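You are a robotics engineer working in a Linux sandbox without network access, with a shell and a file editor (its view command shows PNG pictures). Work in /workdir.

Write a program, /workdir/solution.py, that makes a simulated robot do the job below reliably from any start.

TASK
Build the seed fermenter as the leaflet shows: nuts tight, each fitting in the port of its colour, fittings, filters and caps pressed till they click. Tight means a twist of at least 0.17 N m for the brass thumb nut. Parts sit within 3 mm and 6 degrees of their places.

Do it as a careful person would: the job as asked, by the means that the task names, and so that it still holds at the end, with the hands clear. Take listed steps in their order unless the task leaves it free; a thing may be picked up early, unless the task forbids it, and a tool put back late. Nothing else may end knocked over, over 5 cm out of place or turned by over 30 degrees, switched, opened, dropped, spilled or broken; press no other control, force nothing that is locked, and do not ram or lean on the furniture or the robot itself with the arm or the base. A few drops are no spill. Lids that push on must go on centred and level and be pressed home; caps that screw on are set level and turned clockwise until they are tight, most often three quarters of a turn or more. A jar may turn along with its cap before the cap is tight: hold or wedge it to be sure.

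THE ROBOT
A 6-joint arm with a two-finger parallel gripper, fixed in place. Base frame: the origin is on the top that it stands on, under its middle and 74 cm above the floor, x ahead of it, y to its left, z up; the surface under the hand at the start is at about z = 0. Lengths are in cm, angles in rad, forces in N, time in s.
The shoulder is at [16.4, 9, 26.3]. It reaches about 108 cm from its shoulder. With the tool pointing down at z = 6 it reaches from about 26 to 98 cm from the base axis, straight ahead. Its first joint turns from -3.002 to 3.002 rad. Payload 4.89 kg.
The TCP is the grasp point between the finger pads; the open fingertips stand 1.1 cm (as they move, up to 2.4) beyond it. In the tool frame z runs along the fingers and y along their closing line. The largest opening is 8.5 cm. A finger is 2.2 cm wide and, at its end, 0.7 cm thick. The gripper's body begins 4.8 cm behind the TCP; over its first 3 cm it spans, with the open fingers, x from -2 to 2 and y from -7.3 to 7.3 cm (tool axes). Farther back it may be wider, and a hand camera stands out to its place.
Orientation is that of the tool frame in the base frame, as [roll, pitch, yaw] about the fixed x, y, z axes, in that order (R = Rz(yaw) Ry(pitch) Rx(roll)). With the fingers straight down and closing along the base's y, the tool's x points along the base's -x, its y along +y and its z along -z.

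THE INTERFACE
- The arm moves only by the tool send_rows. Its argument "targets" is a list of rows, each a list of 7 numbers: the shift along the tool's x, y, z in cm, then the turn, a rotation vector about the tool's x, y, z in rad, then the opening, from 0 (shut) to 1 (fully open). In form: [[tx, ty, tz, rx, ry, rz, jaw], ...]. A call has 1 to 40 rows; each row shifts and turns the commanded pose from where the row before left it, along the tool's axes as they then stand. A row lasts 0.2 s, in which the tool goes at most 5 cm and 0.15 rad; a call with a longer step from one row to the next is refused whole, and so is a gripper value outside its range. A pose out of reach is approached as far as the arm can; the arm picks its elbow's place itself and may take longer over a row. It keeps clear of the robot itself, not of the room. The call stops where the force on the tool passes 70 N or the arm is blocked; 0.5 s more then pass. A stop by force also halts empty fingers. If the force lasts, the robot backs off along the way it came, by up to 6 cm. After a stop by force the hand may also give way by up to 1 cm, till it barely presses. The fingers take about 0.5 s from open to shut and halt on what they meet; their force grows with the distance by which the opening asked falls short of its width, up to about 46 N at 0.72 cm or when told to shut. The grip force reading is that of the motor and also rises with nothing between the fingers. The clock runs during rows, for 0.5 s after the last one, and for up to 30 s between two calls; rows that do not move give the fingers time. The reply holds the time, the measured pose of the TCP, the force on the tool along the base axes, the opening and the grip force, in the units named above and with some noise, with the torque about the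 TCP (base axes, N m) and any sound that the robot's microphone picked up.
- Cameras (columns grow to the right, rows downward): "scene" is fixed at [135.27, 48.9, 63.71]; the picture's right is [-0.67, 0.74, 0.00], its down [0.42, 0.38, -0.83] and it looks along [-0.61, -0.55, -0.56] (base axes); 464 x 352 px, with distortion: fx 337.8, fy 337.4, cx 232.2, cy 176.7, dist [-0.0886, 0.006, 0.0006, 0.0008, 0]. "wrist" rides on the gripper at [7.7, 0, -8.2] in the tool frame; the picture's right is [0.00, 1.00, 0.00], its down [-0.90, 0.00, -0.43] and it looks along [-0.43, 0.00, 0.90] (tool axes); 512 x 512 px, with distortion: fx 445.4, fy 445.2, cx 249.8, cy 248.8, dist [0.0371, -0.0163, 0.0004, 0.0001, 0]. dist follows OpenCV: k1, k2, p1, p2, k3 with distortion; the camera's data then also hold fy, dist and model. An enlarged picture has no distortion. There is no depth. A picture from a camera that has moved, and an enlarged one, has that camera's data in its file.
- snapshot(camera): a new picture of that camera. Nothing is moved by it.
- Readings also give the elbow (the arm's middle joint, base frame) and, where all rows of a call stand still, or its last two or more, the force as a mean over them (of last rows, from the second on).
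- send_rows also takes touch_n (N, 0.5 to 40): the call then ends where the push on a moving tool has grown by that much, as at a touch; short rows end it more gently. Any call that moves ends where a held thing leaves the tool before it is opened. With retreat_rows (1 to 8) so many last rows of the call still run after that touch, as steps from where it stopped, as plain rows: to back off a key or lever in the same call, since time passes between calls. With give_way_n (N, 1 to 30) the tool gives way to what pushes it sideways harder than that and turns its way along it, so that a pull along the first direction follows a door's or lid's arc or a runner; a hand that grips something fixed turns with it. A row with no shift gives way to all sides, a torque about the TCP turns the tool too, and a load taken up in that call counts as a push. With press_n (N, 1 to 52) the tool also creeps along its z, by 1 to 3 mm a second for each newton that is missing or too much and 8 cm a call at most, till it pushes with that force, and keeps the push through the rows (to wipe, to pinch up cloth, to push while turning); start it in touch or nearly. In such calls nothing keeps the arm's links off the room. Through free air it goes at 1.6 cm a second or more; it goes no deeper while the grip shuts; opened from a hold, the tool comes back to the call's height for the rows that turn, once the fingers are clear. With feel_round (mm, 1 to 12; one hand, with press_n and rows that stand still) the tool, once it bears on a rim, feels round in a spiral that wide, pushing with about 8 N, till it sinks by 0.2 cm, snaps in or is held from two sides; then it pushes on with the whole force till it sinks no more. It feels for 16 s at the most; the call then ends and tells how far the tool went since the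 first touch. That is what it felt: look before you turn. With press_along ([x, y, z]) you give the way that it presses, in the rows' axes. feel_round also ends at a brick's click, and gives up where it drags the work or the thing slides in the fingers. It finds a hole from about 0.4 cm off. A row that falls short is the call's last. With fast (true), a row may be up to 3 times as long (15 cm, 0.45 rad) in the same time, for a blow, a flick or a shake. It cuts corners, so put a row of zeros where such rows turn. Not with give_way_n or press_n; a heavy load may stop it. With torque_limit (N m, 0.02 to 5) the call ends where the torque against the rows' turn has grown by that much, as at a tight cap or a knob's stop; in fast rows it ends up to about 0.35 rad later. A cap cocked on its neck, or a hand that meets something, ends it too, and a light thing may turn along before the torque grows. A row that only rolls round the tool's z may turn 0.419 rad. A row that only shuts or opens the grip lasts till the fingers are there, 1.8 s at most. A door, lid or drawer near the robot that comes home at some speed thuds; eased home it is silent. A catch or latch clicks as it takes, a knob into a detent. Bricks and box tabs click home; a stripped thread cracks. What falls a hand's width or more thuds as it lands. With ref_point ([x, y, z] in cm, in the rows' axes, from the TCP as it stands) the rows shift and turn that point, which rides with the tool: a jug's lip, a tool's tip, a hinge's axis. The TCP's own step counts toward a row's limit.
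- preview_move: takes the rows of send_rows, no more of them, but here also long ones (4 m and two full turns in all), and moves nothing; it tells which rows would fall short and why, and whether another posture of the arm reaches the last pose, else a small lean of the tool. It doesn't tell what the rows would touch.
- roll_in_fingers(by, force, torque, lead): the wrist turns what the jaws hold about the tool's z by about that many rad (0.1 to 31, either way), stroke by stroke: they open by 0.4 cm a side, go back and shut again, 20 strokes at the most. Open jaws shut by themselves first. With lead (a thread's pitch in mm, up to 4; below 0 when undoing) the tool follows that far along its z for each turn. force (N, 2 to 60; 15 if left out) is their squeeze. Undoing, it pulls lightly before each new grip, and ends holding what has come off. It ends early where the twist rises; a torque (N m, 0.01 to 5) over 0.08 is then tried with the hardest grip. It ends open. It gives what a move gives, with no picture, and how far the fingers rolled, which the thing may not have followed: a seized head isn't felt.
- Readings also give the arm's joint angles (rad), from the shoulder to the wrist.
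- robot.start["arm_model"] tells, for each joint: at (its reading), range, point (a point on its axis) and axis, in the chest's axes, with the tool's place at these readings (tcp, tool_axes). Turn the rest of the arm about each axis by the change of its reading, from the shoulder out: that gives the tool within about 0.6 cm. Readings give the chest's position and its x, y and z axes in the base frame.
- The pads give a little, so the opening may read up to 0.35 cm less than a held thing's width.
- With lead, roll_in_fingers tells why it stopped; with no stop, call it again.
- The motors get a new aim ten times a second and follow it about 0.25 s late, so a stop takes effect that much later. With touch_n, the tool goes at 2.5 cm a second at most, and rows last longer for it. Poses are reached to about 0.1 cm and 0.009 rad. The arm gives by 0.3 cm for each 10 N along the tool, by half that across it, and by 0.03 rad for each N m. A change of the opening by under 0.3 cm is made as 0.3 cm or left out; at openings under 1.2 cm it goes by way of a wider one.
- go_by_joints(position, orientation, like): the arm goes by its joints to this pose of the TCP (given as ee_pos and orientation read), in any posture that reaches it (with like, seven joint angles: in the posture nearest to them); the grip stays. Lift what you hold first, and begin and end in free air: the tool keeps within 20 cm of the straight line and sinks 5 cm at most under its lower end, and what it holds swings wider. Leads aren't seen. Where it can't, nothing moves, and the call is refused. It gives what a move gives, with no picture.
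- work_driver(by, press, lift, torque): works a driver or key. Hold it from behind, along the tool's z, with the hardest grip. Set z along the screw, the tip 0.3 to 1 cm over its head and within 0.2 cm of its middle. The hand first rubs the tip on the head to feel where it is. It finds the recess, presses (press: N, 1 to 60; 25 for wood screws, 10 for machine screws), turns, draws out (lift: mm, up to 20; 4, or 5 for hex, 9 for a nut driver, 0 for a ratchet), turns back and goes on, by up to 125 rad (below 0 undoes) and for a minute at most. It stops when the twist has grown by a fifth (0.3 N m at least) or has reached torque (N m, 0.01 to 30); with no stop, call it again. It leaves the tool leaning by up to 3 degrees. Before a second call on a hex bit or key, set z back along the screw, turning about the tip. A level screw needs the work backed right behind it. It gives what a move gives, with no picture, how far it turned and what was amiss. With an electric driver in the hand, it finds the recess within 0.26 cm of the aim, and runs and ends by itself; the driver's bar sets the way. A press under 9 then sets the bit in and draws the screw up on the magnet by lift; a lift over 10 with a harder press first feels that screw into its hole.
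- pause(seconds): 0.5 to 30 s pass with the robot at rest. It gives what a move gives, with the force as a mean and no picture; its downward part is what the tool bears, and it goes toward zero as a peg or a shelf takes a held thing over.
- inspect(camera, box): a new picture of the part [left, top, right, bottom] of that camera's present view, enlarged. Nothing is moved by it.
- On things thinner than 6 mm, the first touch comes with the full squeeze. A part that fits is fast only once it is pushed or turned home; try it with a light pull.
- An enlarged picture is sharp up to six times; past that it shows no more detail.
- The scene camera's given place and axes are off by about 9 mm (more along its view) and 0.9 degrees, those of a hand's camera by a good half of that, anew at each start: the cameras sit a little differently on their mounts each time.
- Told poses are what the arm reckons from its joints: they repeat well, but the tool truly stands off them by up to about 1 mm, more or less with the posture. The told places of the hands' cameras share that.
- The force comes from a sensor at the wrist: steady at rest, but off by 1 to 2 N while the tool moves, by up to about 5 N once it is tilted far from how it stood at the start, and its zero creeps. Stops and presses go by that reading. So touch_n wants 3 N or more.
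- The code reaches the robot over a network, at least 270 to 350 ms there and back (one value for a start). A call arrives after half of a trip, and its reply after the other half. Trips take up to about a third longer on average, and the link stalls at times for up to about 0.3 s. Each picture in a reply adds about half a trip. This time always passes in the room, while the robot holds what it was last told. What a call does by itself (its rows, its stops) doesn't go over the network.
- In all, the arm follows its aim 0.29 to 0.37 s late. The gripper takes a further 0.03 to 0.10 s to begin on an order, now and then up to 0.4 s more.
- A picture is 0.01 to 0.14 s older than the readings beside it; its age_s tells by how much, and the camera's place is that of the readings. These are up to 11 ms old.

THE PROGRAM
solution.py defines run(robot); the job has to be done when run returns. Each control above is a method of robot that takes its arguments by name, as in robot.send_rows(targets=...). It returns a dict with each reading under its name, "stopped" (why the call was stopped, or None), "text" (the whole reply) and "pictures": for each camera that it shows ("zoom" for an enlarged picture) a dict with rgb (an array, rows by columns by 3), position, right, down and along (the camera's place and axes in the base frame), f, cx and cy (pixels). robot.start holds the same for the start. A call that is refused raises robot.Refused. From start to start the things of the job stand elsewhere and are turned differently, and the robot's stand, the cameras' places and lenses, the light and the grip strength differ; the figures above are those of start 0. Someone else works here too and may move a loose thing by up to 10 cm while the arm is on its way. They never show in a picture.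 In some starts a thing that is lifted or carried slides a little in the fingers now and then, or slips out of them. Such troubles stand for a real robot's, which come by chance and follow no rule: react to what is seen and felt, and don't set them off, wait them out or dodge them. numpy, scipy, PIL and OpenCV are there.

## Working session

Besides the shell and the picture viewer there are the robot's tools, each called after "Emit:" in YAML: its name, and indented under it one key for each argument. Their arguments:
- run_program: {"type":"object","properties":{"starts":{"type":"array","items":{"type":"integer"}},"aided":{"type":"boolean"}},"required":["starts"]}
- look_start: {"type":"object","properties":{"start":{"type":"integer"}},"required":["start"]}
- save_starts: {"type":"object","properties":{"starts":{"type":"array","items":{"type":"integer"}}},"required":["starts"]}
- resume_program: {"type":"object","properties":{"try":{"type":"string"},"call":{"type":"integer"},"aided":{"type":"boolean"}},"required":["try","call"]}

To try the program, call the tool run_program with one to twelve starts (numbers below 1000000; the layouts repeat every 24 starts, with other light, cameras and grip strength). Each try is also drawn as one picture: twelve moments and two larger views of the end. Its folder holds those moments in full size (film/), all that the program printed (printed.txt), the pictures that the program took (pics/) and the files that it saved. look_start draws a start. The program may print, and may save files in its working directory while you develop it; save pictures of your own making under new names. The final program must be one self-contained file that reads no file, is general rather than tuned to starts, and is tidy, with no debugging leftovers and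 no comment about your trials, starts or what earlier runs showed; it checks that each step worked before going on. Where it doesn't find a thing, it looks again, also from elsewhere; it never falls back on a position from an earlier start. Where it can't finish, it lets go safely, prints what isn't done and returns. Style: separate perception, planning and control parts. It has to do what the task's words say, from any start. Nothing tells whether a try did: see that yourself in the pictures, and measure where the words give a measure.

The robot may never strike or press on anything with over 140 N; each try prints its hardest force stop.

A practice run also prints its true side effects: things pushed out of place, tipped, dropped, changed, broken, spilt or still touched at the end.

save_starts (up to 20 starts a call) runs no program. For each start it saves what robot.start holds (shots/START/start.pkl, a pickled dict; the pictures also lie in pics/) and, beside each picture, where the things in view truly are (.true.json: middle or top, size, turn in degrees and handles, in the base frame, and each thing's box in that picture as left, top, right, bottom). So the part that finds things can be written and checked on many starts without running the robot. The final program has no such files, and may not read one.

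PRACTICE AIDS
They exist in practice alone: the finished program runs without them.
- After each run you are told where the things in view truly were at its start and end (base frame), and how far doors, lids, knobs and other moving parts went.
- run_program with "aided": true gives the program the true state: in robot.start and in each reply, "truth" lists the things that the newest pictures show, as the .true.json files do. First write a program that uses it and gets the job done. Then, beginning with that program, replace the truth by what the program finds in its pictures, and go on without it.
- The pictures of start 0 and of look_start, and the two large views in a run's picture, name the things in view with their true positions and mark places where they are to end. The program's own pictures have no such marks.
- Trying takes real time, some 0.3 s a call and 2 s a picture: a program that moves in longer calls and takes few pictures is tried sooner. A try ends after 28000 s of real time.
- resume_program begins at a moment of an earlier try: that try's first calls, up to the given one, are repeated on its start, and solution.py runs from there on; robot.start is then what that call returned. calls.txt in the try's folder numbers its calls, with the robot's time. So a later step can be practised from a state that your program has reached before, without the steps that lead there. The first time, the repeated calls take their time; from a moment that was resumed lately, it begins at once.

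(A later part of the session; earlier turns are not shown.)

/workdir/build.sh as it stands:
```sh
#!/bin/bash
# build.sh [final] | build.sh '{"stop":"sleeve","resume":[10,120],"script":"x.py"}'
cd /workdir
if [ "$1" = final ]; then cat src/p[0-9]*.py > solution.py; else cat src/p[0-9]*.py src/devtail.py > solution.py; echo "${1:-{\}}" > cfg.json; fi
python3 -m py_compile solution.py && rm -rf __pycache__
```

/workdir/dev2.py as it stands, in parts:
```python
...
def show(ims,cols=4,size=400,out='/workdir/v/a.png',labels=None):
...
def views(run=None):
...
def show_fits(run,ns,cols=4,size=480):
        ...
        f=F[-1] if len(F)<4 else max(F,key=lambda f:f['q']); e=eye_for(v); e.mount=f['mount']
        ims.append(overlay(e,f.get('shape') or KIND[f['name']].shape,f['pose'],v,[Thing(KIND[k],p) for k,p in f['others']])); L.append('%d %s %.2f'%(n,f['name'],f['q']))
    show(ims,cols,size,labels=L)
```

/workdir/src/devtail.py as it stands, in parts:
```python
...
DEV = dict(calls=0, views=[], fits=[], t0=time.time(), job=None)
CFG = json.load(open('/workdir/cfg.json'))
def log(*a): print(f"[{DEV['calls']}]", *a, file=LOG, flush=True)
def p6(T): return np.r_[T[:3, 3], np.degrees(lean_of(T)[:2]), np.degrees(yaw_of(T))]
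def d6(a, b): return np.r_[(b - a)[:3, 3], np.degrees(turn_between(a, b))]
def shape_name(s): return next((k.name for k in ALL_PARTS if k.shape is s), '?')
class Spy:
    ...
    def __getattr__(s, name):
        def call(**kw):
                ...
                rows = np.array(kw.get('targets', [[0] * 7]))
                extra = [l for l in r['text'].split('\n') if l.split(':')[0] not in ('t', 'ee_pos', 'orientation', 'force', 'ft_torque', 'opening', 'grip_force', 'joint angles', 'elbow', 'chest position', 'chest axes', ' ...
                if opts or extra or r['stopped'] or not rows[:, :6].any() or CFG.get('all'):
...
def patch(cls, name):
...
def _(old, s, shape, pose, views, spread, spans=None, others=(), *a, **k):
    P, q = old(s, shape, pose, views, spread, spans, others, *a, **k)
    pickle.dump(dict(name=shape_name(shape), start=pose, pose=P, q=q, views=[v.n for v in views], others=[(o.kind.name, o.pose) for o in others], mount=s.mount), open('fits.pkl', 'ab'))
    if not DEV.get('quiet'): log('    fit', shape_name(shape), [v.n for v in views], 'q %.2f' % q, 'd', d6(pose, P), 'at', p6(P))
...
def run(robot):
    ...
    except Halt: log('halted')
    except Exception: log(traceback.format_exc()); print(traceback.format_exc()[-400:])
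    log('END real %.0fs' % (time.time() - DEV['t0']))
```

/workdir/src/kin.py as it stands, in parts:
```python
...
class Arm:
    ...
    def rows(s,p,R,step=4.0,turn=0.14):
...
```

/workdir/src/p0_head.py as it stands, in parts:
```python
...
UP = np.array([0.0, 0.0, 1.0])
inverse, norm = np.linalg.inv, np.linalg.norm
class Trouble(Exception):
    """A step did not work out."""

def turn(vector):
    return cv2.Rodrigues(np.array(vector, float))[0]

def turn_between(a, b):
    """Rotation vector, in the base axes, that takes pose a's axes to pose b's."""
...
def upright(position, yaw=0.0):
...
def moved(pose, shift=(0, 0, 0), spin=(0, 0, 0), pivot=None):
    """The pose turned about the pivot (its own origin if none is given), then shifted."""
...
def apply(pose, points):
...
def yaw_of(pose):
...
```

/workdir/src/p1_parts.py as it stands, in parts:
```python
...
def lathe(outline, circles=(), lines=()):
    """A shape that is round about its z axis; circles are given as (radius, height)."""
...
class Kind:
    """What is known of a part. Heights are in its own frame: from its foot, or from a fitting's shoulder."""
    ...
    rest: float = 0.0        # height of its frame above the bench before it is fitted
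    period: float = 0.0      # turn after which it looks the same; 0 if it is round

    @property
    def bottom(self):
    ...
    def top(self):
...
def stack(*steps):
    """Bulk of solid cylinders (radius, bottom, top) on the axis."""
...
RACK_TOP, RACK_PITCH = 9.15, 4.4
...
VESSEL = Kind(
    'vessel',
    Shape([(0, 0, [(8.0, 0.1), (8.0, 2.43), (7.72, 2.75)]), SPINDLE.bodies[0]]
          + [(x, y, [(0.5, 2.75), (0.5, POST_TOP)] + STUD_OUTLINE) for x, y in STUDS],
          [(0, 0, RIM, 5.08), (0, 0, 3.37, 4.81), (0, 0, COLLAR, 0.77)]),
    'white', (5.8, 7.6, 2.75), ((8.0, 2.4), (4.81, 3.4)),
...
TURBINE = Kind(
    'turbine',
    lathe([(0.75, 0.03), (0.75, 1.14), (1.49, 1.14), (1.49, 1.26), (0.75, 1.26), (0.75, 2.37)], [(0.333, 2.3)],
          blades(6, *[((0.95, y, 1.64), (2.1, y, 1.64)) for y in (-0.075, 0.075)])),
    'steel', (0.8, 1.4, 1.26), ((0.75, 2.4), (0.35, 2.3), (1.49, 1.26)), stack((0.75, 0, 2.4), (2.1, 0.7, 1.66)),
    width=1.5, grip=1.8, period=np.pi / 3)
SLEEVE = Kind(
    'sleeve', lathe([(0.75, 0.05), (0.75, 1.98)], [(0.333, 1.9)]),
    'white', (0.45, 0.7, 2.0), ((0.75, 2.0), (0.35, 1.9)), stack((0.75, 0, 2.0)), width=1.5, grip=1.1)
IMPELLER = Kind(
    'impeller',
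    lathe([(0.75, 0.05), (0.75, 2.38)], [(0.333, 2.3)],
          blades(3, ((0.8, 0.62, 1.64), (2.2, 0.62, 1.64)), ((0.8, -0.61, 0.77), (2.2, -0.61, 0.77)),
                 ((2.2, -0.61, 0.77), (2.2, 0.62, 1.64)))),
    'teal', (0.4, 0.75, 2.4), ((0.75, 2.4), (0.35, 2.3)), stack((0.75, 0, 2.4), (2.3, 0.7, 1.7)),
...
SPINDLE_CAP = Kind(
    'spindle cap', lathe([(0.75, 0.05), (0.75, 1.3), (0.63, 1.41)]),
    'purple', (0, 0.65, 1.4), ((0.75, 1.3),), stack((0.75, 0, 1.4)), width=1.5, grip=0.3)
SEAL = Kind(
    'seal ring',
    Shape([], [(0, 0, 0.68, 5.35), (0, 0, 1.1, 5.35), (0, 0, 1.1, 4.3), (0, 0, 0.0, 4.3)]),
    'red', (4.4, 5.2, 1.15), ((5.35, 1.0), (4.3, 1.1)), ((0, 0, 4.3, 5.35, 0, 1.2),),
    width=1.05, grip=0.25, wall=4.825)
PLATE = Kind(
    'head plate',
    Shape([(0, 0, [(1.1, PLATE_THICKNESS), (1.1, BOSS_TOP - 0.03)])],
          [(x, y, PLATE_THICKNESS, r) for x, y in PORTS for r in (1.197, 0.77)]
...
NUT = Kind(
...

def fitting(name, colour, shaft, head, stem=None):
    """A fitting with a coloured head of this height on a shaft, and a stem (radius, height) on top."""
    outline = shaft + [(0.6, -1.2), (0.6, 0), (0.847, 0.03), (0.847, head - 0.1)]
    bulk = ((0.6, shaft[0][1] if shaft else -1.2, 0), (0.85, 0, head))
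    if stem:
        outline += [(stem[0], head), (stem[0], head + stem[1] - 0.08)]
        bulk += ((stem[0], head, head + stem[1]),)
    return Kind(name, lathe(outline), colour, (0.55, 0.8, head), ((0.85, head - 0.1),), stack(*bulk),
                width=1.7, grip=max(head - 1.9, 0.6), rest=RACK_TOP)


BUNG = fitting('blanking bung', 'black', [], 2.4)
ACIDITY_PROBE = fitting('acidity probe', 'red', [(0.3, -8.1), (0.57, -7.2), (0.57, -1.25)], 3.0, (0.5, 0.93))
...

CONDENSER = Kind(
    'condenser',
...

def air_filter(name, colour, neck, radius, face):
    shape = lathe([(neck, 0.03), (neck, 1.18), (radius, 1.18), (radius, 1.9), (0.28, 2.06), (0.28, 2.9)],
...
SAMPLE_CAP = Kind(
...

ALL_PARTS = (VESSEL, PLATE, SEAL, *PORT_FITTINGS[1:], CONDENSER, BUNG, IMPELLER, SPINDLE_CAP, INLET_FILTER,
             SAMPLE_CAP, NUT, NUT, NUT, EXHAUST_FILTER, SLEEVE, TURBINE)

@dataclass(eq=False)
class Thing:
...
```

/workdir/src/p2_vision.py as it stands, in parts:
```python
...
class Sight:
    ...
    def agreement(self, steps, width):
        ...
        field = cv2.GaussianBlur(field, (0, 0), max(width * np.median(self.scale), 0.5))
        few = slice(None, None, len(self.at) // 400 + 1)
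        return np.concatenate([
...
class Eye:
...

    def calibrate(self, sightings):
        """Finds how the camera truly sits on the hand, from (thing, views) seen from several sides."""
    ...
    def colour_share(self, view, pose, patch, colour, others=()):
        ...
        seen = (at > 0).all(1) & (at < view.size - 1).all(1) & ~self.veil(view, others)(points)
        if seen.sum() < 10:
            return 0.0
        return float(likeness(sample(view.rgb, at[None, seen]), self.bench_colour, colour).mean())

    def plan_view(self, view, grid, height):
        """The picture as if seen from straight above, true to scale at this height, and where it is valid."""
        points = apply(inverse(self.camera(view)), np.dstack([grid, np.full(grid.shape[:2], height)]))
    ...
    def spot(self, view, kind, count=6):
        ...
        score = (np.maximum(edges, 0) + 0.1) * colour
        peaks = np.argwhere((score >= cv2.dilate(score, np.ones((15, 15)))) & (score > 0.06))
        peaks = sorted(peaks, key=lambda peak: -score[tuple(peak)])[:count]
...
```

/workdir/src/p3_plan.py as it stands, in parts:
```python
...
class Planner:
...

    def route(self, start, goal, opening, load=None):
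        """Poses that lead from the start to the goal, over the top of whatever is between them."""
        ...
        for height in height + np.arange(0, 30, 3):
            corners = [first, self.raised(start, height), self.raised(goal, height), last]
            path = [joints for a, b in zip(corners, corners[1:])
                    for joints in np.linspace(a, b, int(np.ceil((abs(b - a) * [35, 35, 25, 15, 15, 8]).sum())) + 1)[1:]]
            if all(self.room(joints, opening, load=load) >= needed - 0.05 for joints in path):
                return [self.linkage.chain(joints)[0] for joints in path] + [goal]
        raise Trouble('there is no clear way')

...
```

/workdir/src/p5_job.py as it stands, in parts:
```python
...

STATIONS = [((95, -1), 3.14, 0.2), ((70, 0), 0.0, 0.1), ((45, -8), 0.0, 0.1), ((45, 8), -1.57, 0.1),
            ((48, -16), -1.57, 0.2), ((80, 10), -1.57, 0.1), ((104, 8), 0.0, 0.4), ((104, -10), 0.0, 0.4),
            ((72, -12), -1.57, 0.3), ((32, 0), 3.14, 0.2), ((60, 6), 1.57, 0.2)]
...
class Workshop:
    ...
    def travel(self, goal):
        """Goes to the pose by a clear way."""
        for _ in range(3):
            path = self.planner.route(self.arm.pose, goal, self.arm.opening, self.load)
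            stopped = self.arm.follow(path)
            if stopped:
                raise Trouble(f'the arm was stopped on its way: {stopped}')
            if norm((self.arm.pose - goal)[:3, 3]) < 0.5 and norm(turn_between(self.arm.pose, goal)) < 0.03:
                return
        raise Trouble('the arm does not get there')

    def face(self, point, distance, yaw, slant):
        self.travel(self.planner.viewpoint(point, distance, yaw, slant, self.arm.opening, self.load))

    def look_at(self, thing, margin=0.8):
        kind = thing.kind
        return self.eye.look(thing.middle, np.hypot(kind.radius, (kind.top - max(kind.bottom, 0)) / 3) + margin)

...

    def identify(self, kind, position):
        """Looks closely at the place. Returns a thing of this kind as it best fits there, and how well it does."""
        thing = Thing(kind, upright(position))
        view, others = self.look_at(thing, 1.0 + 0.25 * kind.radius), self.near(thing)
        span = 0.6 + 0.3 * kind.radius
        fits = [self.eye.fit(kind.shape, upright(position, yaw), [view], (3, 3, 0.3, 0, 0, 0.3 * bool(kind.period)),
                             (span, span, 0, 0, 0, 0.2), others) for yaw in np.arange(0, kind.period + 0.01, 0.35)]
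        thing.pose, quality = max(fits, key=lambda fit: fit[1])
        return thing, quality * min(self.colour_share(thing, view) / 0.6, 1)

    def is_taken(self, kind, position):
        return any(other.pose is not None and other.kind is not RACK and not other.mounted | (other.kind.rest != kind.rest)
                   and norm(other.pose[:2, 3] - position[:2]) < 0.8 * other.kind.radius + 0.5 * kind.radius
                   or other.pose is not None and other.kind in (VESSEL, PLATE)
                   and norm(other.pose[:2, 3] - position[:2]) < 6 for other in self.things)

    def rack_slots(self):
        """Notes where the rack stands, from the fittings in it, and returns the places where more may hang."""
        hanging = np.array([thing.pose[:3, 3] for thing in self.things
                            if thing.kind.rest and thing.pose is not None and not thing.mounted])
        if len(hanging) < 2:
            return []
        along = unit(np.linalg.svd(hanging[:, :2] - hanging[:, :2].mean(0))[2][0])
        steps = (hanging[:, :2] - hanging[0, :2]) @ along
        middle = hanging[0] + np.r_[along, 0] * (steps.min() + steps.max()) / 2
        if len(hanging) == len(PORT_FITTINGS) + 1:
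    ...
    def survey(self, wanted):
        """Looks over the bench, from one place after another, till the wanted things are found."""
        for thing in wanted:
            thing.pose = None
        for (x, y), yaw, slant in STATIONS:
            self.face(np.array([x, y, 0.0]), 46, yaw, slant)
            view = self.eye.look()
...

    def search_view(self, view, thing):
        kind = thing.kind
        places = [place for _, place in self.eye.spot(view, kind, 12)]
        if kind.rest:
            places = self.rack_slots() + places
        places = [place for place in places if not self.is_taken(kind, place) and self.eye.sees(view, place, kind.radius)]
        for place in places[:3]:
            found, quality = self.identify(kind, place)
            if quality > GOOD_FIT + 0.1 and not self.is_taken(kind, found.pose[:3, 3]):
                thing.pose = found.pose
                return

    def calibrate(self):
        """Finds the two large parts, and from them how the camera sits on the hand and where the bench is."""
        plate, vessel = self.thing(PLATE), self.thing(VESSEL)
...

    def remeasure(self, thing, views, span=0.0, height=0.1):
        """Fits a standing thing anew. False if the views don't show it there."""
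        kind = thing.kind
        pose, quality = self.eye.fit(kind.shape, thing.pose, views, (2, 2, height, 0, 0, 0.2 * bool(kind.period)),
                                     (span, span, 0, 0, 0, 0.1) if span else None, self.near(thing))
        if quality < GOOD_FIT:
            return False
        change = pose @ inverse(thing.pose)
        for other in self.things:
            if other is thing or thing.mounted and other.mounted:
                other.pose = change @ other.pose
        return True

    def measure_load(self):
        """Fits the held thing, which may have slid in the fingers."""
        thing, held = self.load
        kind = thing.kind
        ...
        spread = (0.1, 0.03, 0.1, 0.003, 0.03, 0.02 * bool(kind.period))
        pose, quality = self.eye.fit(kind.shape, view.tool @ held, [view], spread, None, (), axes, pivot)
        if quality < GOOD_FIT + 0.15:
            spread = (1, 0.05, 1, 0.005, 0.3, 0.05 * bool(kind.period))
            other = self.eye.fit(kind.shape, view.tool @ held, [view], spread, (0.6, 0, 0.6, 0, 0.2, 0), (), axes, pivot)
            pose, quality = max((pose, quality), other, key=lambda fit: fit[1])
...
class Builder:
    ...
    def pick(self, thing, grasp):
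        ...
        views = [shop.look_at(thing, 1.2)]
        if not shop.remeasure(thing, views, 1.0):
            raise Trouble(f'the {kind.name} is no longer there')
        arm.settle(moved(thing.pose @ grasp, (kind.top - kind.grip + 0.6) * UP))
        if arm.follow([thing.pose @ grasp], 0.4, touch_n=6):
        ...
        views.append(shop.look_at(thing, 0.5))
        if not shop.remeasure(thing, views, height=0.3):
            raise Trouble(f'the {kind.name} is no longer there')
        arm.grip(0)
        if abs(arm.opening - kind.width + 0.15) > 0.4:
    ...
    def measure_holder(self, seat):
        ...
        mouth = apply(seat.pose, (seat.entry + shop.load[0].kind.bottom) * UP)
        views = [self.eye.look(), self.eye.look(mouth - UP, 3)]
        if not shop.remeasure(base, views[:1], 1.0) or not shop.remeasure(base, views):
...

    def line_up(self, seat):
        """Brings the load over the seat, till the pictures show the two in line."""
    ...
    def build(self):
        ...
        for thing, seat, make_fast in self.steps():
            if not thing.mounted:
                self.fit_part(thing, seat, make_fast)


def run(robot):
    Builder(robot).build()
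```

```bash
cd /workdir && cat > ed.py <<'E'
def sub(path, old, new, count=1):
    path='/workdir/src/'+path; s=open(path).read()
    assert old in s, (path, old[:60])
    open(path,'w').write(s.replace(old,new) if count==0 else s.replace(old,new,count))
def between(path, a, b, new):
    """replace from the start of a up to (not including) b"""
    path='/workdir/src/'+path; s=open(path).read()
    i=s.index(a); j=s.index(b,i+1) if b else len(s)
    open(path,'w').write(s[:i]+new+s[j:])
E
python3 - <<'E'
from ed import *
sub('p1_parts.py',"""    period: float = 0.0      # turn after which it looks the same; 0 if it is round
""","""    period: float = 0.0      # turn after which it looks the same; 0 if it is round
    whole: Shape = None      # its shape in the hand, where more of it shows there
""")
between('p1_parts.py','def fitting(','BUNG =','''def fitting(name, colour, shaft, head, stem=None):
    """A fitting with a coloured head of this height on a shaft, and a stem (radius, height) on top."""
    outline = [(0.847, 0.03), (0.847, head - 0.1)]
    bulk = ((0.6, shaft[0][1] if shaft else -1.2, 0), (0.85, 0, head))
    if stem:
        outline += [(stem[0], head), (stem[0], head + stem[1] - 0.08)]
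        bulk += ((stem[0], head, head + stem[1]),)
    return Kind(name, lathe(outline), colour, (0.55, 0.8, head), ((0.85, head - 0.1),), stack(*bulk), width=1.7,
                grip=max(head - 1.9, 0.6), rest=RACK_TOP, whole=lathe(shaft + [(0.6, -1.2), (0.6, 0)] + outline))


''')
between('p1_parts.py','CONDENSER = Kind(','def air_filter','''FINNED = ([(0.8, 0.03)]
          + [(r, 0.5 + 0.5 * fin + dz) for fin in range(8) for r, dz in ((0.8, 0), (1.09, 0), (1.09, 0.16), (0.8, 0.16))]
          + [(0.8, 4.5), (0.3, 4.6), (0.3, 5.5)])
CONDENSER = Kind(
    'condenser', lathe(FINNED), 'steel', (0.35, 1.0, 4.4), ((1.09, 4.15), (0.8, 4.5), (0.3, 5.5)),
    stack((0.5, -1.2, 0), (1.1, 0, 4.6), (0.3, 4.6, 5.6)), width=2.2, grip=2.0, rest=RACK_TOP,
    whole=lathe([(0.5, -1.2), (0.5, 0)] + FINNED))


''')
between('p1_parts.py','ALL_PARTS = (','@dataclass(eq=False)','''ALL_PARTS = (VESSEL, PLATE, SEAL, IMPELLER, SPINDLE_CAP, INLET_FILTER, SAMPLE_CAP, NUT, NUT, NUT, EXHAUST_FILTER,
             SLEEVE, TURBINE, *PORT_FITTINGS[1:], CONDENSER, BUNG)


''')
sub('p2_vision.py',"        few = slice(None, None, len(self.at) // 400 + 1)","        few = slice(None, None, len(self.at) * len(steps) // 500000 + 1)")
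sub('p2_vision.py','''    def calibrate(self, sightings):''','''    def orient(self, kind, pose, view, others):
        """The pose, turned about its axis as the view best shows it."""
        into = inverse(self.camera(view))
        sight = Sight(view, kind.shape, lambda x: into @ moved(pose, spin=x[0] * UP), self.veil(view, others))
        steps = np.linspace(-0.09, 0.09, 13)[:, None]
        scores = [(score, yaw + step[0]) for yaw in np.arange(0, kind.period, 0.18) if sight.linearise(np.array([yaw]))
                  for score, step in zip(sight.agreement(steps, 0.08), steps)]
        return moved(pose, spin=max(scores, default=(0, 0))[1] * UP)

    def calibrate(self, sightings):''')
sub('p2_vision.py','''        if seen.sum() < 10:
            return 0.0
        return float(likeness(sample(view.rgb, at[None, seen]), self.bench_colour, colour).mean())
''','''        if seen.sum() < 10:
            return 0.0
        pixels = sample(view.rgb, at[None, seen])
        glare = (pixels.max(2) > 245) & (colour != 'white')
        return float(np.average(likeness(pixels, self.bench_colour, colour), weights=np.where(glare, 0.05, 1)))
''')
sub('p2_vision.py',"& (score > 0.06))","& (score > 0.22))")
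between('p3_plan.py','''            corners = [first,''','''        raise Trouble('there is no clear way')''','''            corners = [first, self.raised(start, height), self.raised(goal, height), last]
            path = [joints for a, b in zip(corners, corners[1:]) for joints in np.linspace(a, b, 2 * self.rows(a, b) + 1)[1:]]
            if all(self.room(joints, opening, load=load) >= needed - 0.05 for joints in path):
                return [self.linkage.chain(joints)[0] for joints in path[1:-1:2]] + [goal]
''')
sub('p3_plan.py','''    def route(self''','''    def rows(self, first, last):
        """How many rows a move between these joint angles takes."""
        poses = [self.linkage.chain(joints)[0] for joints in np.linspace(first, last, 6)]
        paces = [max(norm((b - a)[:3, 3]) / 4.3, norm(turn_between(a, b)) / 0.14) for a, b in zip(poses, poses[1:])]
        return int(np.ceil(5 * max(paces) - 0.05))

    def route(self''')
between('p5_job.py','    def identify(','    def rack_slots','''    def identify(self, kind, position):
        """Looks closely at the place. Returns a thing of this kind as it best fits there, and how well it does."""
        thing = Thing(kind, upright(position))
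        view, others = self.look_at(thing, 1.0 + 0.25 * kind.radius), self.near(thing)
        span, spread = 0.6 + 0.25 * kind.radius, (3, 3, 0.3, 0.003, 0.003, 0.3 * bool(kind.period))
        fits = [self.eye.fit(kind.shape, upright(position, yaw), [view], spread, (span, span, 0, 0, 0, 0.2), others)
                for yaw in ((0, 0.35, 0.7) if kind is PLATE else (0,))]
        pose, quality = max(fits, key=lambda fit: fit[1])
        if kind.period:
            pose = self.eye.orient(kind, pose, view, others)
            pose, quality = self.eye.fit(kind.shape, pose, [view], spread, (0.3, 0.3, 0, 0, 0, 0.05), others)
        thing.pose = self.eye.stood_up(pose, view, position[2])
        return thing, quality * min(self.eye.colour_share(view, pose, kind.patch, kind.colour, others) / 0.45, 1)

    def is_explained(self, view, point):
        """Whether the top of a thing that is already known lies on the line of sight through the point."""
        eye = self.eye.camera(view)[:3, 3]
        for thing in self.things:
            if thing.pose is not None and thing.kind is not RACK:
                face = apply(thing.pose, thing.kind.patch[2] * UP)
                if norm(eye + (point - eye) * (face - eye)[2] / (point - eye)[2] - face) < 0.85 * thing.kind.radius + 0.3:
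                    return True
        return False

''')
between('p5_job.py','    def search_view(','    def calibrate','''    def search_view(self, view, thing):
        kind, eye = thing.kind, self.eye
        places = self.rack_slots() if kind.rest else []
        places = [place for place in places if eye.colour_share(view, upright(place), kind.patch, kind.colour) > 0.15] \\
            if places else [place for _, place in eye.spot(view, kind, 12)]
        places = [place for place in places if eye.sees(view, place, kind.radius)
                  and not self.is_explained(view, place + kind.patch[2] * UP)]
        for place in places[:3]:
            found, quality = self.identify(kind, place)
            if quality > GOOD_FIT + 0.1 and not self.is_explained(view, apply(found.pose, kind.patch[2] * UP)):
                thing.pose = found.pose
                return

''')
sub('p5_job.py',"STATIONS = [((95, -1), 3.14, 0.2), ((70, 0), 0.0, 0.1), ((45, -8), 0.0, 0.1), ((45, 8), -1.57, 0.1),\n            ((48, -16), -1.57, 0.2),","STATIONS = [((73, -1), 0.0, 0.3), ((99, 0), 0.0, 0.3), ((52, -1), 0.0, 0.25), ((46, -15), -1.57, 0.25),\n            ((45, 8), -1.57, 0.1),")
sub('p5_job.py',"self.eye.fit(kind.shape, view.tool @ held, [view], spread, None","self.eye.fit(shape, view.tool @ held, [view], spread, None")
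sub('p5_job.py',"self.eye.fit(kind.shape, view.tool @ held, [view], spread, (0.6","self.eye.fit(shape, view.tool @ held, [view], spread, (0.6")
sub('p5_job.py',"""        kind = thing.kind
        thing.pose = self.arm.pose @ held""","""        kind, shape = thing.kind, thing.kind.whole or thing.kind.shape
        thing.pose = self.arm.pose @ held""")
sub('p2_vision.py','''    def orient(self''','''    def stood_up(self, pose, view, height):
        """The pose upright, moved along the line of sight to this height."""
        eye = self.camera(view)[:3, 3]
        return upright(eye + (pose[:3, 3] - eye) * (height - eye[2]) / (pose[2, 3] - eye[2]), yaw_of(pose))

    def orient(self''')
sub('devtail.py',"'mean force') and l.strip()]","'mean force', \"joints allow a turn about the tool's z of\") and l.strip()]")
sub('devtail.py',"if k.shape is s), '?')","if s in (k.shape, k.whole)), '?')")
sub('devtail.py',"dict(name=shape_name(shape),","dict(name=shape_name(shape), whole=any(k.whole is shape for k in ALL_PARTS),")
sub('devtail.py',"def log(*a): print(f\"[{DEV['calls']}]\"","def log(*a): print(f\"[{DEV['calls']}|{time.time() - DEV['t0']:.0f}]\"")
E
sed -i "s/f.get('shape') or KIND\[f\['name'\]\].shape/KIND[f['name']].whole if f.get('whole') else KIND[f['name']].shape/" dev2.py
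cat > lg.sh <<'E'
#!/bin/bash
# lg.sh [run number|""] [grep pattern] : compact log
cd /workdir; d=$( [ -n "$1" ] && ls -d runs/$(printf %03d $1)_* || ls -d runs/* | tail -1 )
grep -E "${2:-.}" $d/log.txt | sed -E 's/ +/ /g; s/\[ /[/g; s/ \]/]/g' | cut -c1-${W:-230}
E
chmod +x lg.sh; ./build.sh '{"stop":"sleeve"}'; python3 t4.py | head -20 | cut -c1-90
```

```text
[-0.858  0.006  1.964  1.972  1.572 -0.858] [-0.859, 0.003, 0.0, 1.967, 1.97, 1.571, -0.85
[[-0. -0.  0.  0.]
 [-0.  0. -0.  0.]
 [-0. -0. -0.  0.]
 [ 0.  0.  0.  0.]]
[65.836 -1.    34.76 ] [-0.229  0.32   1.419  1.597  1.604 -0.227] 9 0.01
[85.073  0.    32.643] [-0.173  0.703  0.931  1.688  1.561 -0.173] 5 0.01
[46.582 -1.    35.074] [-0.322 -0.117  1.89   1.587  1.632 -0.317] 10 0.01
[45.996 -9.582 35.074] [-0.664 -0.189  1.966  1.655  1.418  0.897] 12 0.02
[45.     8.116 35.49 ] [-0.352 -0.28   2.047  1.643  1.248  1.197] 5 0.01
[80.    10.116 35.49 ] [-0.156  0.592  1.049  1.585  1.23   1.404] 9 0.01
[86.884  8.    31.09 ] [-0.07   0.708  0.993  1.856  1.56  -0.069] 12 0.02
[ 86.884 -10.     31.09 ] [-0.302  0.714  0.981  1.844  1.525 -0.299] 5 0.01
[71.994 -4.836 34.76 ] [-0.328  0.398  1.334  1.685  1.434  1.238] 12 0.01
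[35.658 -0.006 35.301] [-0.598 -0.762  2.34   1.782  1.434  2.559] 12 0.02
[59.997  2.342 35.301] [-0.097  0.119  1.709  1.852  1.815 -1.67 ] 35 0.03
[91.319 -9.011 15.3  ] [-0.243  0.886  1.174  2.399  1.638 -2.954] 11 0.01
[ 92.944 -13.509  24.996] [-0.268  1.087  0.417  1.533  1.713 -1.77 ] 9 0.01
[89.82  -9.9   15.037] [-0.281  0.957  0.929  1.938  1.556 -0.281] 11 0.02
[88.991 -9.9   26.906] [-0.269  1.072  0.355  1.287  1.609 -0.266] 3 0.01
```

Emit:
run_program:
  starts: [0]

```text
start 0: the program ran to its end; ended at 113 s after 81 calls; force stops 0; side effects: none; picture: runs/011_start0/film.png
truly, at the start (base frame, cm): fermenter vessel middle [72.0, -1.3, 7.5], turned 172.0 degrees; steel turbine middle [92.5, 2.4, 1.2], turned 173.0 degrees; white spacer sleeve middle [85.9, 1.9, 1.0], turned -148.0 degrees; teal impeller middle [97.8, 8.9, 1.2], turned 157.0 degrees; red seal ring middle [110.8, -2.2, 0.6], turned -161.0 degrees; beige head plate middle [93.1, -10.7, 1.7], turned -179.0 degrees; purple spindle cap middle [97.9, 0.1, 0.7], turned -149.0 degrees; brass thumb nut middle [63.8, 12.2, 0.9], turned -179.0 degrees; brass thumb nut middle [50.7, -6.5, 0.9], turned -173.0 degrees; brass thumb nut middle [41.4, -2.5, 0.9], turned -144.0 degrees; red acidity probe middle [39.3, -18.7, 7.1], turned 169.0 degrees; blue oxygen probe middle [56.6, -22.0, 7.1], turned 169.0 degrees; yellow temperature sensor middle [43.6, -19.5, 7.0], turned 169.0 degrees; green air sparger middle [34.9, -17.9, 7.5], turned 169.0 degrees; orange sample pipe middle [52.2, -21.2, 7.0], turned 169.0 degrees; black blanking bung middle [60.9, -22.8, 9.8], turned 169.0 degrees
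truly, at the end (base frame, cm): fermenter vessel middle [72.0, -1.3, 7.5], turned 172.0 degrees; steel turbine middle [88.6, 9.2, 1.2], turned 177.0 degrees; white spacer sleeve middle [85.9, 1.9, 1.0], turned -148.0 degrees; teal impeller middle [97.8, 8.9, 1.2], turned 157.0 degrees; red seal ring middle [110.8, -2.2, 0.6], turned -161.0 degrees; beige head plate middle [93.1, -10.7, 1.7], turned -179.0 degrees; purple spindle cap middle [97.9, 0.1, 0.7], turned -149.0 degrees; brass thumb nut middle [63.8, 12.2, 0.9], turned -179.0 degrees; brass thumb nut middle [50.7, -6.5, 0.9], turned -173.0 degrees; brass thumb nut middle [41.4, -2.5, 0.9], turned -144.0 degrees; red acidity probe middle [39.3, -18.7, 7.1], turned 169.0 degrees; green air sparger middle [34.9, -17.9, 7.5], turned 169.0 degrees; green inlet filter middle [56.9, 7.2, 1.5], turned -153.0 degrees; orange sample cap middle [53.9, 12.2, 0.9], turned -148.0 degrees; white exhaust filter middle [49.4, 3.4, 1.5], turned -152.0 degrees; fermenter leaflet middle [92.5, -31.9, 13.3], turned -172.0 degrees
**k: f(old, *a, **k))
                                       ~^^^^^^^^^^^^^^
  File "solution.py", line 1373, in _
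    return old(s, thing, *a)
  File "solution.py", line 1287, in fit_part
    self.pick(thing, grasp)
    ~~~~~~~~~^^^^^^^^^^^^^^
  File "solution.py", line 1208, in pick
    raise Trouble(f'the {kind.name} is not in the fingers')
<run_path>.Trouble: the turbine is not in the fingers
```

```bash
cd /workdir && ./lg.sh
```

```text
[1|1] send_rows 2 [0. 0. 0.] {} -> z 29.39 F [-0.01, -0.01, -0.01] T [-0.01, 0.0, -0.01] o 8.52 g 0.0 
[4|4] identify vessel [72.721 -1.481 0.] -> [72.659 -1.452 0. 0. 0. 172.541] q 0.60
[5|6] identify head plate [94.221 -12.281 0.] -> [94.262 -9.866 0. 0. 0. -179.074] q 0.87
[23|29] calibrate [0.219 -0.141 0.364 0.545 -0.374 0.403] [array([93.205, -9.919, 0.021, 0. , 0. , -179.402]), array([72.078, -1.478, 0.045, 0. , 0. , 172.178])] q 0.83
[26|34] identify impeller [98.104 8.514 0.033] -> [98.135 8.558 0.033 0. 0. 36.482] q 0.72
[27|35] identify spindle cap [98.004 -0.186 0.033] -> [98. -0.125 0.033 0. 0. 0.] q 0.83
[28|36] identify inlet filter [57.004 7.014 0.033] -> [57.013 7.14 0.033 0. 0. 0.] q 0.84
[29|37] identify sample cap [54.204 11.614 0.033] -> [54.017 12.101 0.033 0. 0. 0.] q 0.88
[30|38] identify thumb nut [64.004 12.114 0.033] -> [63.907 12.155 0.033 0. 0. 0.] q 0.76
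[31|39] identify sleeve [86.004 1.714 0.033] -> [85.985 1.695 0.033 0. 0. 0.] q 0.97
[32|41] identify turbine [92.504 2.214 0.033] -> [92.558 2.217 0.033 0. 0. -6.713] q 0.69
[33|43] identify condenser [75.304 12.514 9.183] -> [74.975 12.385 9.183 0. 0. 0.] q 0.01
[34|44] identify blanking bung [62.004 -15.286 9.183] -> [62.084 -15.565 9.183 0. 0. 0.] q 0.14
[37|46] identify seal ring [110.825 -2.459 0.033] -> [110.939 -2.39 0.033 0. 0. 0.] q 0.73
[38|47] identify exhaust filter [80.825 17.141 0.033] -> [81.088 17.368 0.033 0. 0. 0.] q 0.02
[39|49] identify condenser [98.425 -15.159 9.183] -> [98.974 -16.01 9.183 0. 0. 0.] q 0.14
[40|50] identify condenser [112.325 12.141 9.183] -> [111.526 12.207 9.183 0. 0. 0.] q 0.01
[41|51] identify condenser [111.425 12.141 9.183] -> [111.531 12.207 9.183 0. 0. 0.] q 0.01
[44|54] identify thumb nut [50.728 -6.578 0.033] -> [50.811 -6.621 0.033 0. 0. 0.] q 0.72
[45|55] identify thumb nut [41.428 -2.678 0.033] -> [41.443 -2.672 0.033 0. 0. 0.] q 0.84
[46|55] identify exhaust filter [49.428 3.222 0.033] -> [49.507 3.288 0.033 0. 0. 0.] q 0.92
[47|56] identify acidity probe [39.428 -17.478 9.183] -> [39.427 -17.431 9.183 0. 0. 0.] q 0.16
[48|57] identify temperature sensor [43.428 -18.478 9.183] -> [43.516 -18.425 9.183 0. 0. 0.] q 0.22
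[49|58] identify air sparger [35.528 -16.178 9.183] -> [35.262 -17.085 9.183 0. 0. 0.] q 0.33
[50|59] identify condenser [54.928 12.522 9.183] -> [54.185 12.429 9.183 0. 0. 0.] q 0.01
[51|60] identify condenser [45.028 -16.878 9.183] -> [45.225 -17.82 9.183 0. 0. 0.] q 0.10
[52|61] identify blanking bung [52.828 -17.378 9.183] -> [52.827 -17.732 9.183 0. 0. 0.] q 0.16
[53|61] identify blanking bung [35.128 -14.378 9.183] -> [35.523 -14.431 9.183 0. 0. 0.] q 0.26
[54|62] identify blanking bung [35.728 -11.378 9.183] -> [35.53 -12.155 9.183 0. 0. 0.] q 0.16
[57|65] identify acidity probe [39.797 -17.724 9.183] -> [39.348 -18.907 9.183 0. 0. 0.] q 0.82
[58|66] identify oxygen probe [55.797 -20.724 9.183] -> [56.404 -21.748 9.183 0. 0. 0.] q 0.39
[59|67] identify oxygen probe [56.597 -22.124 9.183] -> [56.664 -22.216 9.183 0. 0. 0.] q 0.78
[60|67] identify temperature sensor [43.67 -19.733 9.183] -> [43.676 -19.74 9.183 0. 0. 0.] q 0.79
[61|68] identify air sparger [35.026 -18.081 9.183] -> [35.024 -18.087 9.183 0. 0. 0.] q 0.83
[62|68] identify sample pipe [52.314 -21.382 9.183] -> [52.337 -21.388 9.183 0. 0. 0.] q 0.85
[63|69] identify condenser [47.992 -20.556 9.183] -> [48.007 -20.571 9.183 0. 0. 0.] q 0.79
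[74|79] identify blanking bung [60.958 -23.031 9.183] -> [60.932 -22.951 9.183 0. 0. 0.] q 0.72
[74|79] == CHECKPOINT turbine real 79s t 101.3
[74|79] grasp turbine yaw -77 tilt 0 spin -180 0.1s
[75|80] send_rows 2 [0. 0. 0.] {} -> z 34.70 F [0.54, 0.19, 0.3] T [-0.05, 0.08, 0.02] o 2.72 g 0.1 
[77|82] fit turbine [77] q 0.80 d [0.027 -0.022 -0.06 0. 0. 0.015] at [92.586 2.195 -0.027 0. 0. -6.698]
[79|84] send_rows 4 [-0.045 -0.02 1.222] {'touch_n': 6} -> z 4.25 F [0.5, 0.6, 0.5] T [-0.08, 0.08, 0.0] o 2.72 g 0.0 
[80|84] fit turbine [77, 80] q 0.41 d [0.007 -0.031 -0.062 0. 0. 0.012] at [92.592 2.164 -0.089 0. 0. -6.686]
[81|85] send_rows 2 [0. 0. 0.] {} -> z 4.24 F [0.55, 0.57, 0.41] T [-0.07, 0.09, 0.01] o 0.0 g 33.9 
[81|85] !! TROUBLE the turbine is not in the fingers
[81|85] Traceback (most recent call last):
 File "solution.py", line 1393, in run
 else: _run(robot)
 ~~~~^^^^^^^
 File "solution.py", line 1306, in run
 Builder(robot).build()
 ~~~~~~~~~~~~~~~~~~~~^^
 File "solution.py", line 1302, in build
 self.fit_part(thing, seat, make_fast)
 ~~~~~~~~~~~~~^^^^^^^^^^^^^^^^^^^^^^^^
 File "solution.py", line 1335, in <lambda>
 setattr(cls, name, lambda *a, **k: f(old, *a, **k))
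 ~^^^^^^^^^^^^^^
 File "solution.py", line 1373, in _
 return old(s, thing, *a)
 File "solution.py", line 1287, in fit_part
 self.pick(thing, grasp)
 ~~~~~~~~~^^^^^^^^^^^^^^
 File "solution.py", line 1208, in pick
 raise Trouble(f'the {kind.name} is not in the fingers')
<run_path>.Trouble: the turbine is not in the fingers
[81|85] END real 85s
```

```bash
cd /workdir && python3 -c "
from dev2 import *
V=views(11)
show([V[77],V[80],V[3],V[56]],4,480)"
```

```text
(no output)
```

View /workdir/v/a.png

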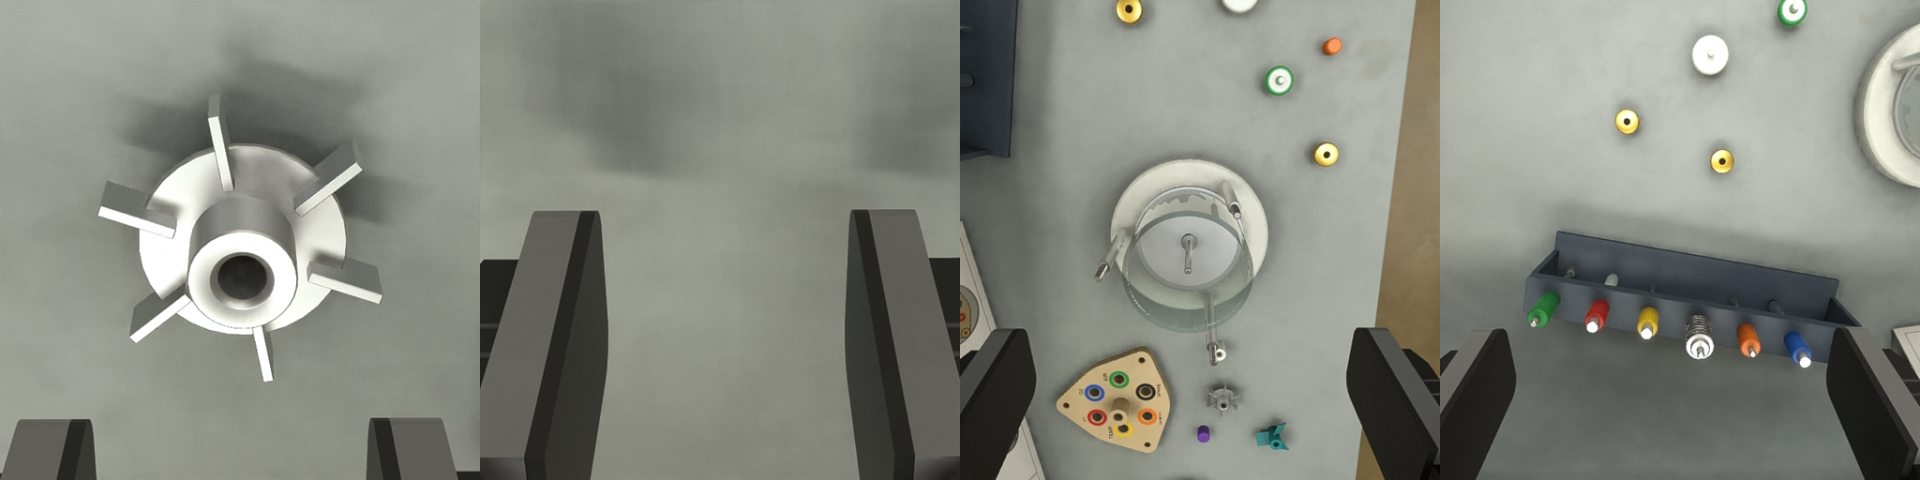

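```bash
cd /workdir && python3 - <<'E'
from ed import *
sub('p0_head.py','''def turn(vector):''','''class Missing(Trouble):
    """A thing is not where it was last seen."""

    def __init__(self, thing):
        super().__init__(f'the {thing.kind.name} is not where it was')
        self.thing = thing


def turn(vector):''')
sub('p5_job.py',"((46, -15), -1.57, 0.25),","((48, -20), -1.57, 0.2),")
sub('p5_job.py','''        for thing in wanted:
            thing.pose = None
        for (x, y), yaw, slant in STATIONS:
''','''        stations = [(thing.pose[:2, 3], yaw, 0.25) for thing in wanted[:1] if thing.pose is not None
                    for yaw in (0.0, -1.57)] + STATIONS
        for thing in wanted:
            thing.pose = None
        for (x, y), yaw, slant in stations:
''')
between('p5_job.py','    def remeasure(','    def measure_load','''    def remeasure(self, thing, views, span=0.0, height=0.1):
        """Fits a standing thing anew: to the newest view alone, which must show it, and then to all."""
        kind, others = thing.kind, self.near(thing)
        spread = (2, 2, height, 0, 0, 0.2 * bool(kind.period))
        pose, quality = self.eye.fit(kind.shape, thing.pose, views[-1:], spread,
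                                     (span, span, 0, 0, 0, 0.1) if span else None, others)
        if quality < GOOD_FIT:
            raise Missing(thing)
        if len(views) > 1:
            pose, _ = self.eye.fit(kind.shape, pose, views, spread, None, others)
        change = pose @ inverse(thing.pose)
        for other in self.things:
            if other is thing or thing.mounted and other.mounted:
                other.pose = change @ other.pose

''')
sub('p5_job.py','''        if not shop.remeasure(thing, views, 1.0):
            raise Trouble(f'the {kind.name} is no longer there')
''','''        shop.remeasure(thing, views, 1.0)
''')
sub('p5_job.py','''        if not shop.remeasure(thing, views, height=0.3):
            raise Trouble(f'the {kind.name} is no longer there')
''','''        shop.remeasure(thing, views, 0.3, 0.3)
''')
between('p5_job.py','''        views = [self.eye.look(), self.eye.look(mouth''','    def line_up','''        shop.remeasure(base, [self.eye.look(mouth - UP, 3), self.eye.look()], 1.0)

''')
between('p5_job.py','''            if not thing.mounted:
                self.fit_part''','def run(','''            for _ in range(3):
                if not thing.mounted:
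                    try:
                        self.fit_part(thing, seat, make_fast)
                    except Missing as missing:
                        self.arm.shift(APPROACH * UP)
                        self.arm.grip(FULL_OPENING)
                        self.shop.survey([missing.thing])


''')
sub('devtail.py',"log(traceback.format_exc()); print(traceback.format_exc()[-400:])","log(''.join(l for l in traceback.format_exc().splitlines(True) if '^^' not in l and 'old' not in l)[-700:]); print('EXC')")
E
./build.sh '{"stop":"seal ring","resume":[11,74]}'
```

```text
(no output)
```

Emit:
resume_program:
  try: "011_start0"
  call: 74

```text
start 0: the program ran to its end; ended at 258 s after 111 calls; force stops 0; side effects: none; picture: runs/012_start0/film.png
truly, at the start (base frame, cm): fermenter vessel middle [72.0, -1.3, 7.5], turned 172.0 degrees; steel turbine middle [92.5, 2.4, 1.2], turned 173.0 degrees; white spacer sleeve middle [85.9, 1.9, 1.0], turned -148.0 degrees; teal impeller middle [97.8, 8.9, 1.2], turned 157.0 degrees; red seal ring middle [110.8, -2.2, 0.6], turned -161.0 degrees; beige head plate middle [93.1, -10.7, 1.7], turned -179.0 degrees; purple spindle cap middle [97.9, 0.1, 0.7], turned -149.0 degrees; brass thumb nut middle [63.8, 12.2, 0.9], turned -179.0 degrees; brass thumb nut middle [50.7, -6.5, 0.9], turned -173.0 degrees; brass thumb nut middle [41.4, -2.5, 0.9], turned -144.0 degrees; red acidity probe middle [39.3, -18.7, 7.1], turned 169.0 degrees; blue oxygen probe middle [56.6, -22.0, 7.1], turned 169.0 degrees; yellow temperature sensor middle [43.6, -19.5, 7.0], turned 169.0 degrees; green air sparger middle [34.9, -17.9, 7.5], turned 169.0 degrees; orange sample pipe middle [52.2, -21.2, 7.0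], turned 169.0 degrees; black blanking bung middle [60.9, -22.8, 9.8], turned 169.0 degrees
truly, at the end (base frame, cm): fermenter vessel middle [72.0, -1.3, 7.5], turned 172.0 degrees; steel turbine middle [72.0, -1.3, 5.2], turned 176.0 degrees; white spacer sleeve middle [72.0, -1.3, 7.4], turned -147.0 degrees; teal impeller middle [71.7, -1.3, 9.6], turned 172.0 degrees; red seal ring middle [110.8, -2.2, 0.6], turned -161.0 degrees; beige head plate middle [93.1, -10.7, 1.7], turned -179.0 degrees; purple spindle cap middle [72.0, -1.3, 11.6], turned -153.0 degrees; brass thumb nut middle [63.8, 12.2, 0.9], turned -179.0 degrees; brass thumb nut middle [50.7, -6.5, 0.9], turned -173.0 degrees; brass thumb nut middle [41.4, -2.5, 0.9], turned -144.0 degrees; red acidity probe middle [39.3, -18.7, 7.1], turned 169.0 degrees; blue oxygen probe middle [56.6, -22.0, 7.1], turned 169.0 degrees; green air sparger middle [34.9, -17.9, 7.5], turned 169.0 degrees; black blanking bung middle [60.9, -22.8, 9.8], turned 169.0 degrees; green inlet filter middle [56.9, 7.2, 1.5], turned -153.0 degrees; orange sample cap middle [53.9, 12.2, 0.9], turned -148.0 degrees
```

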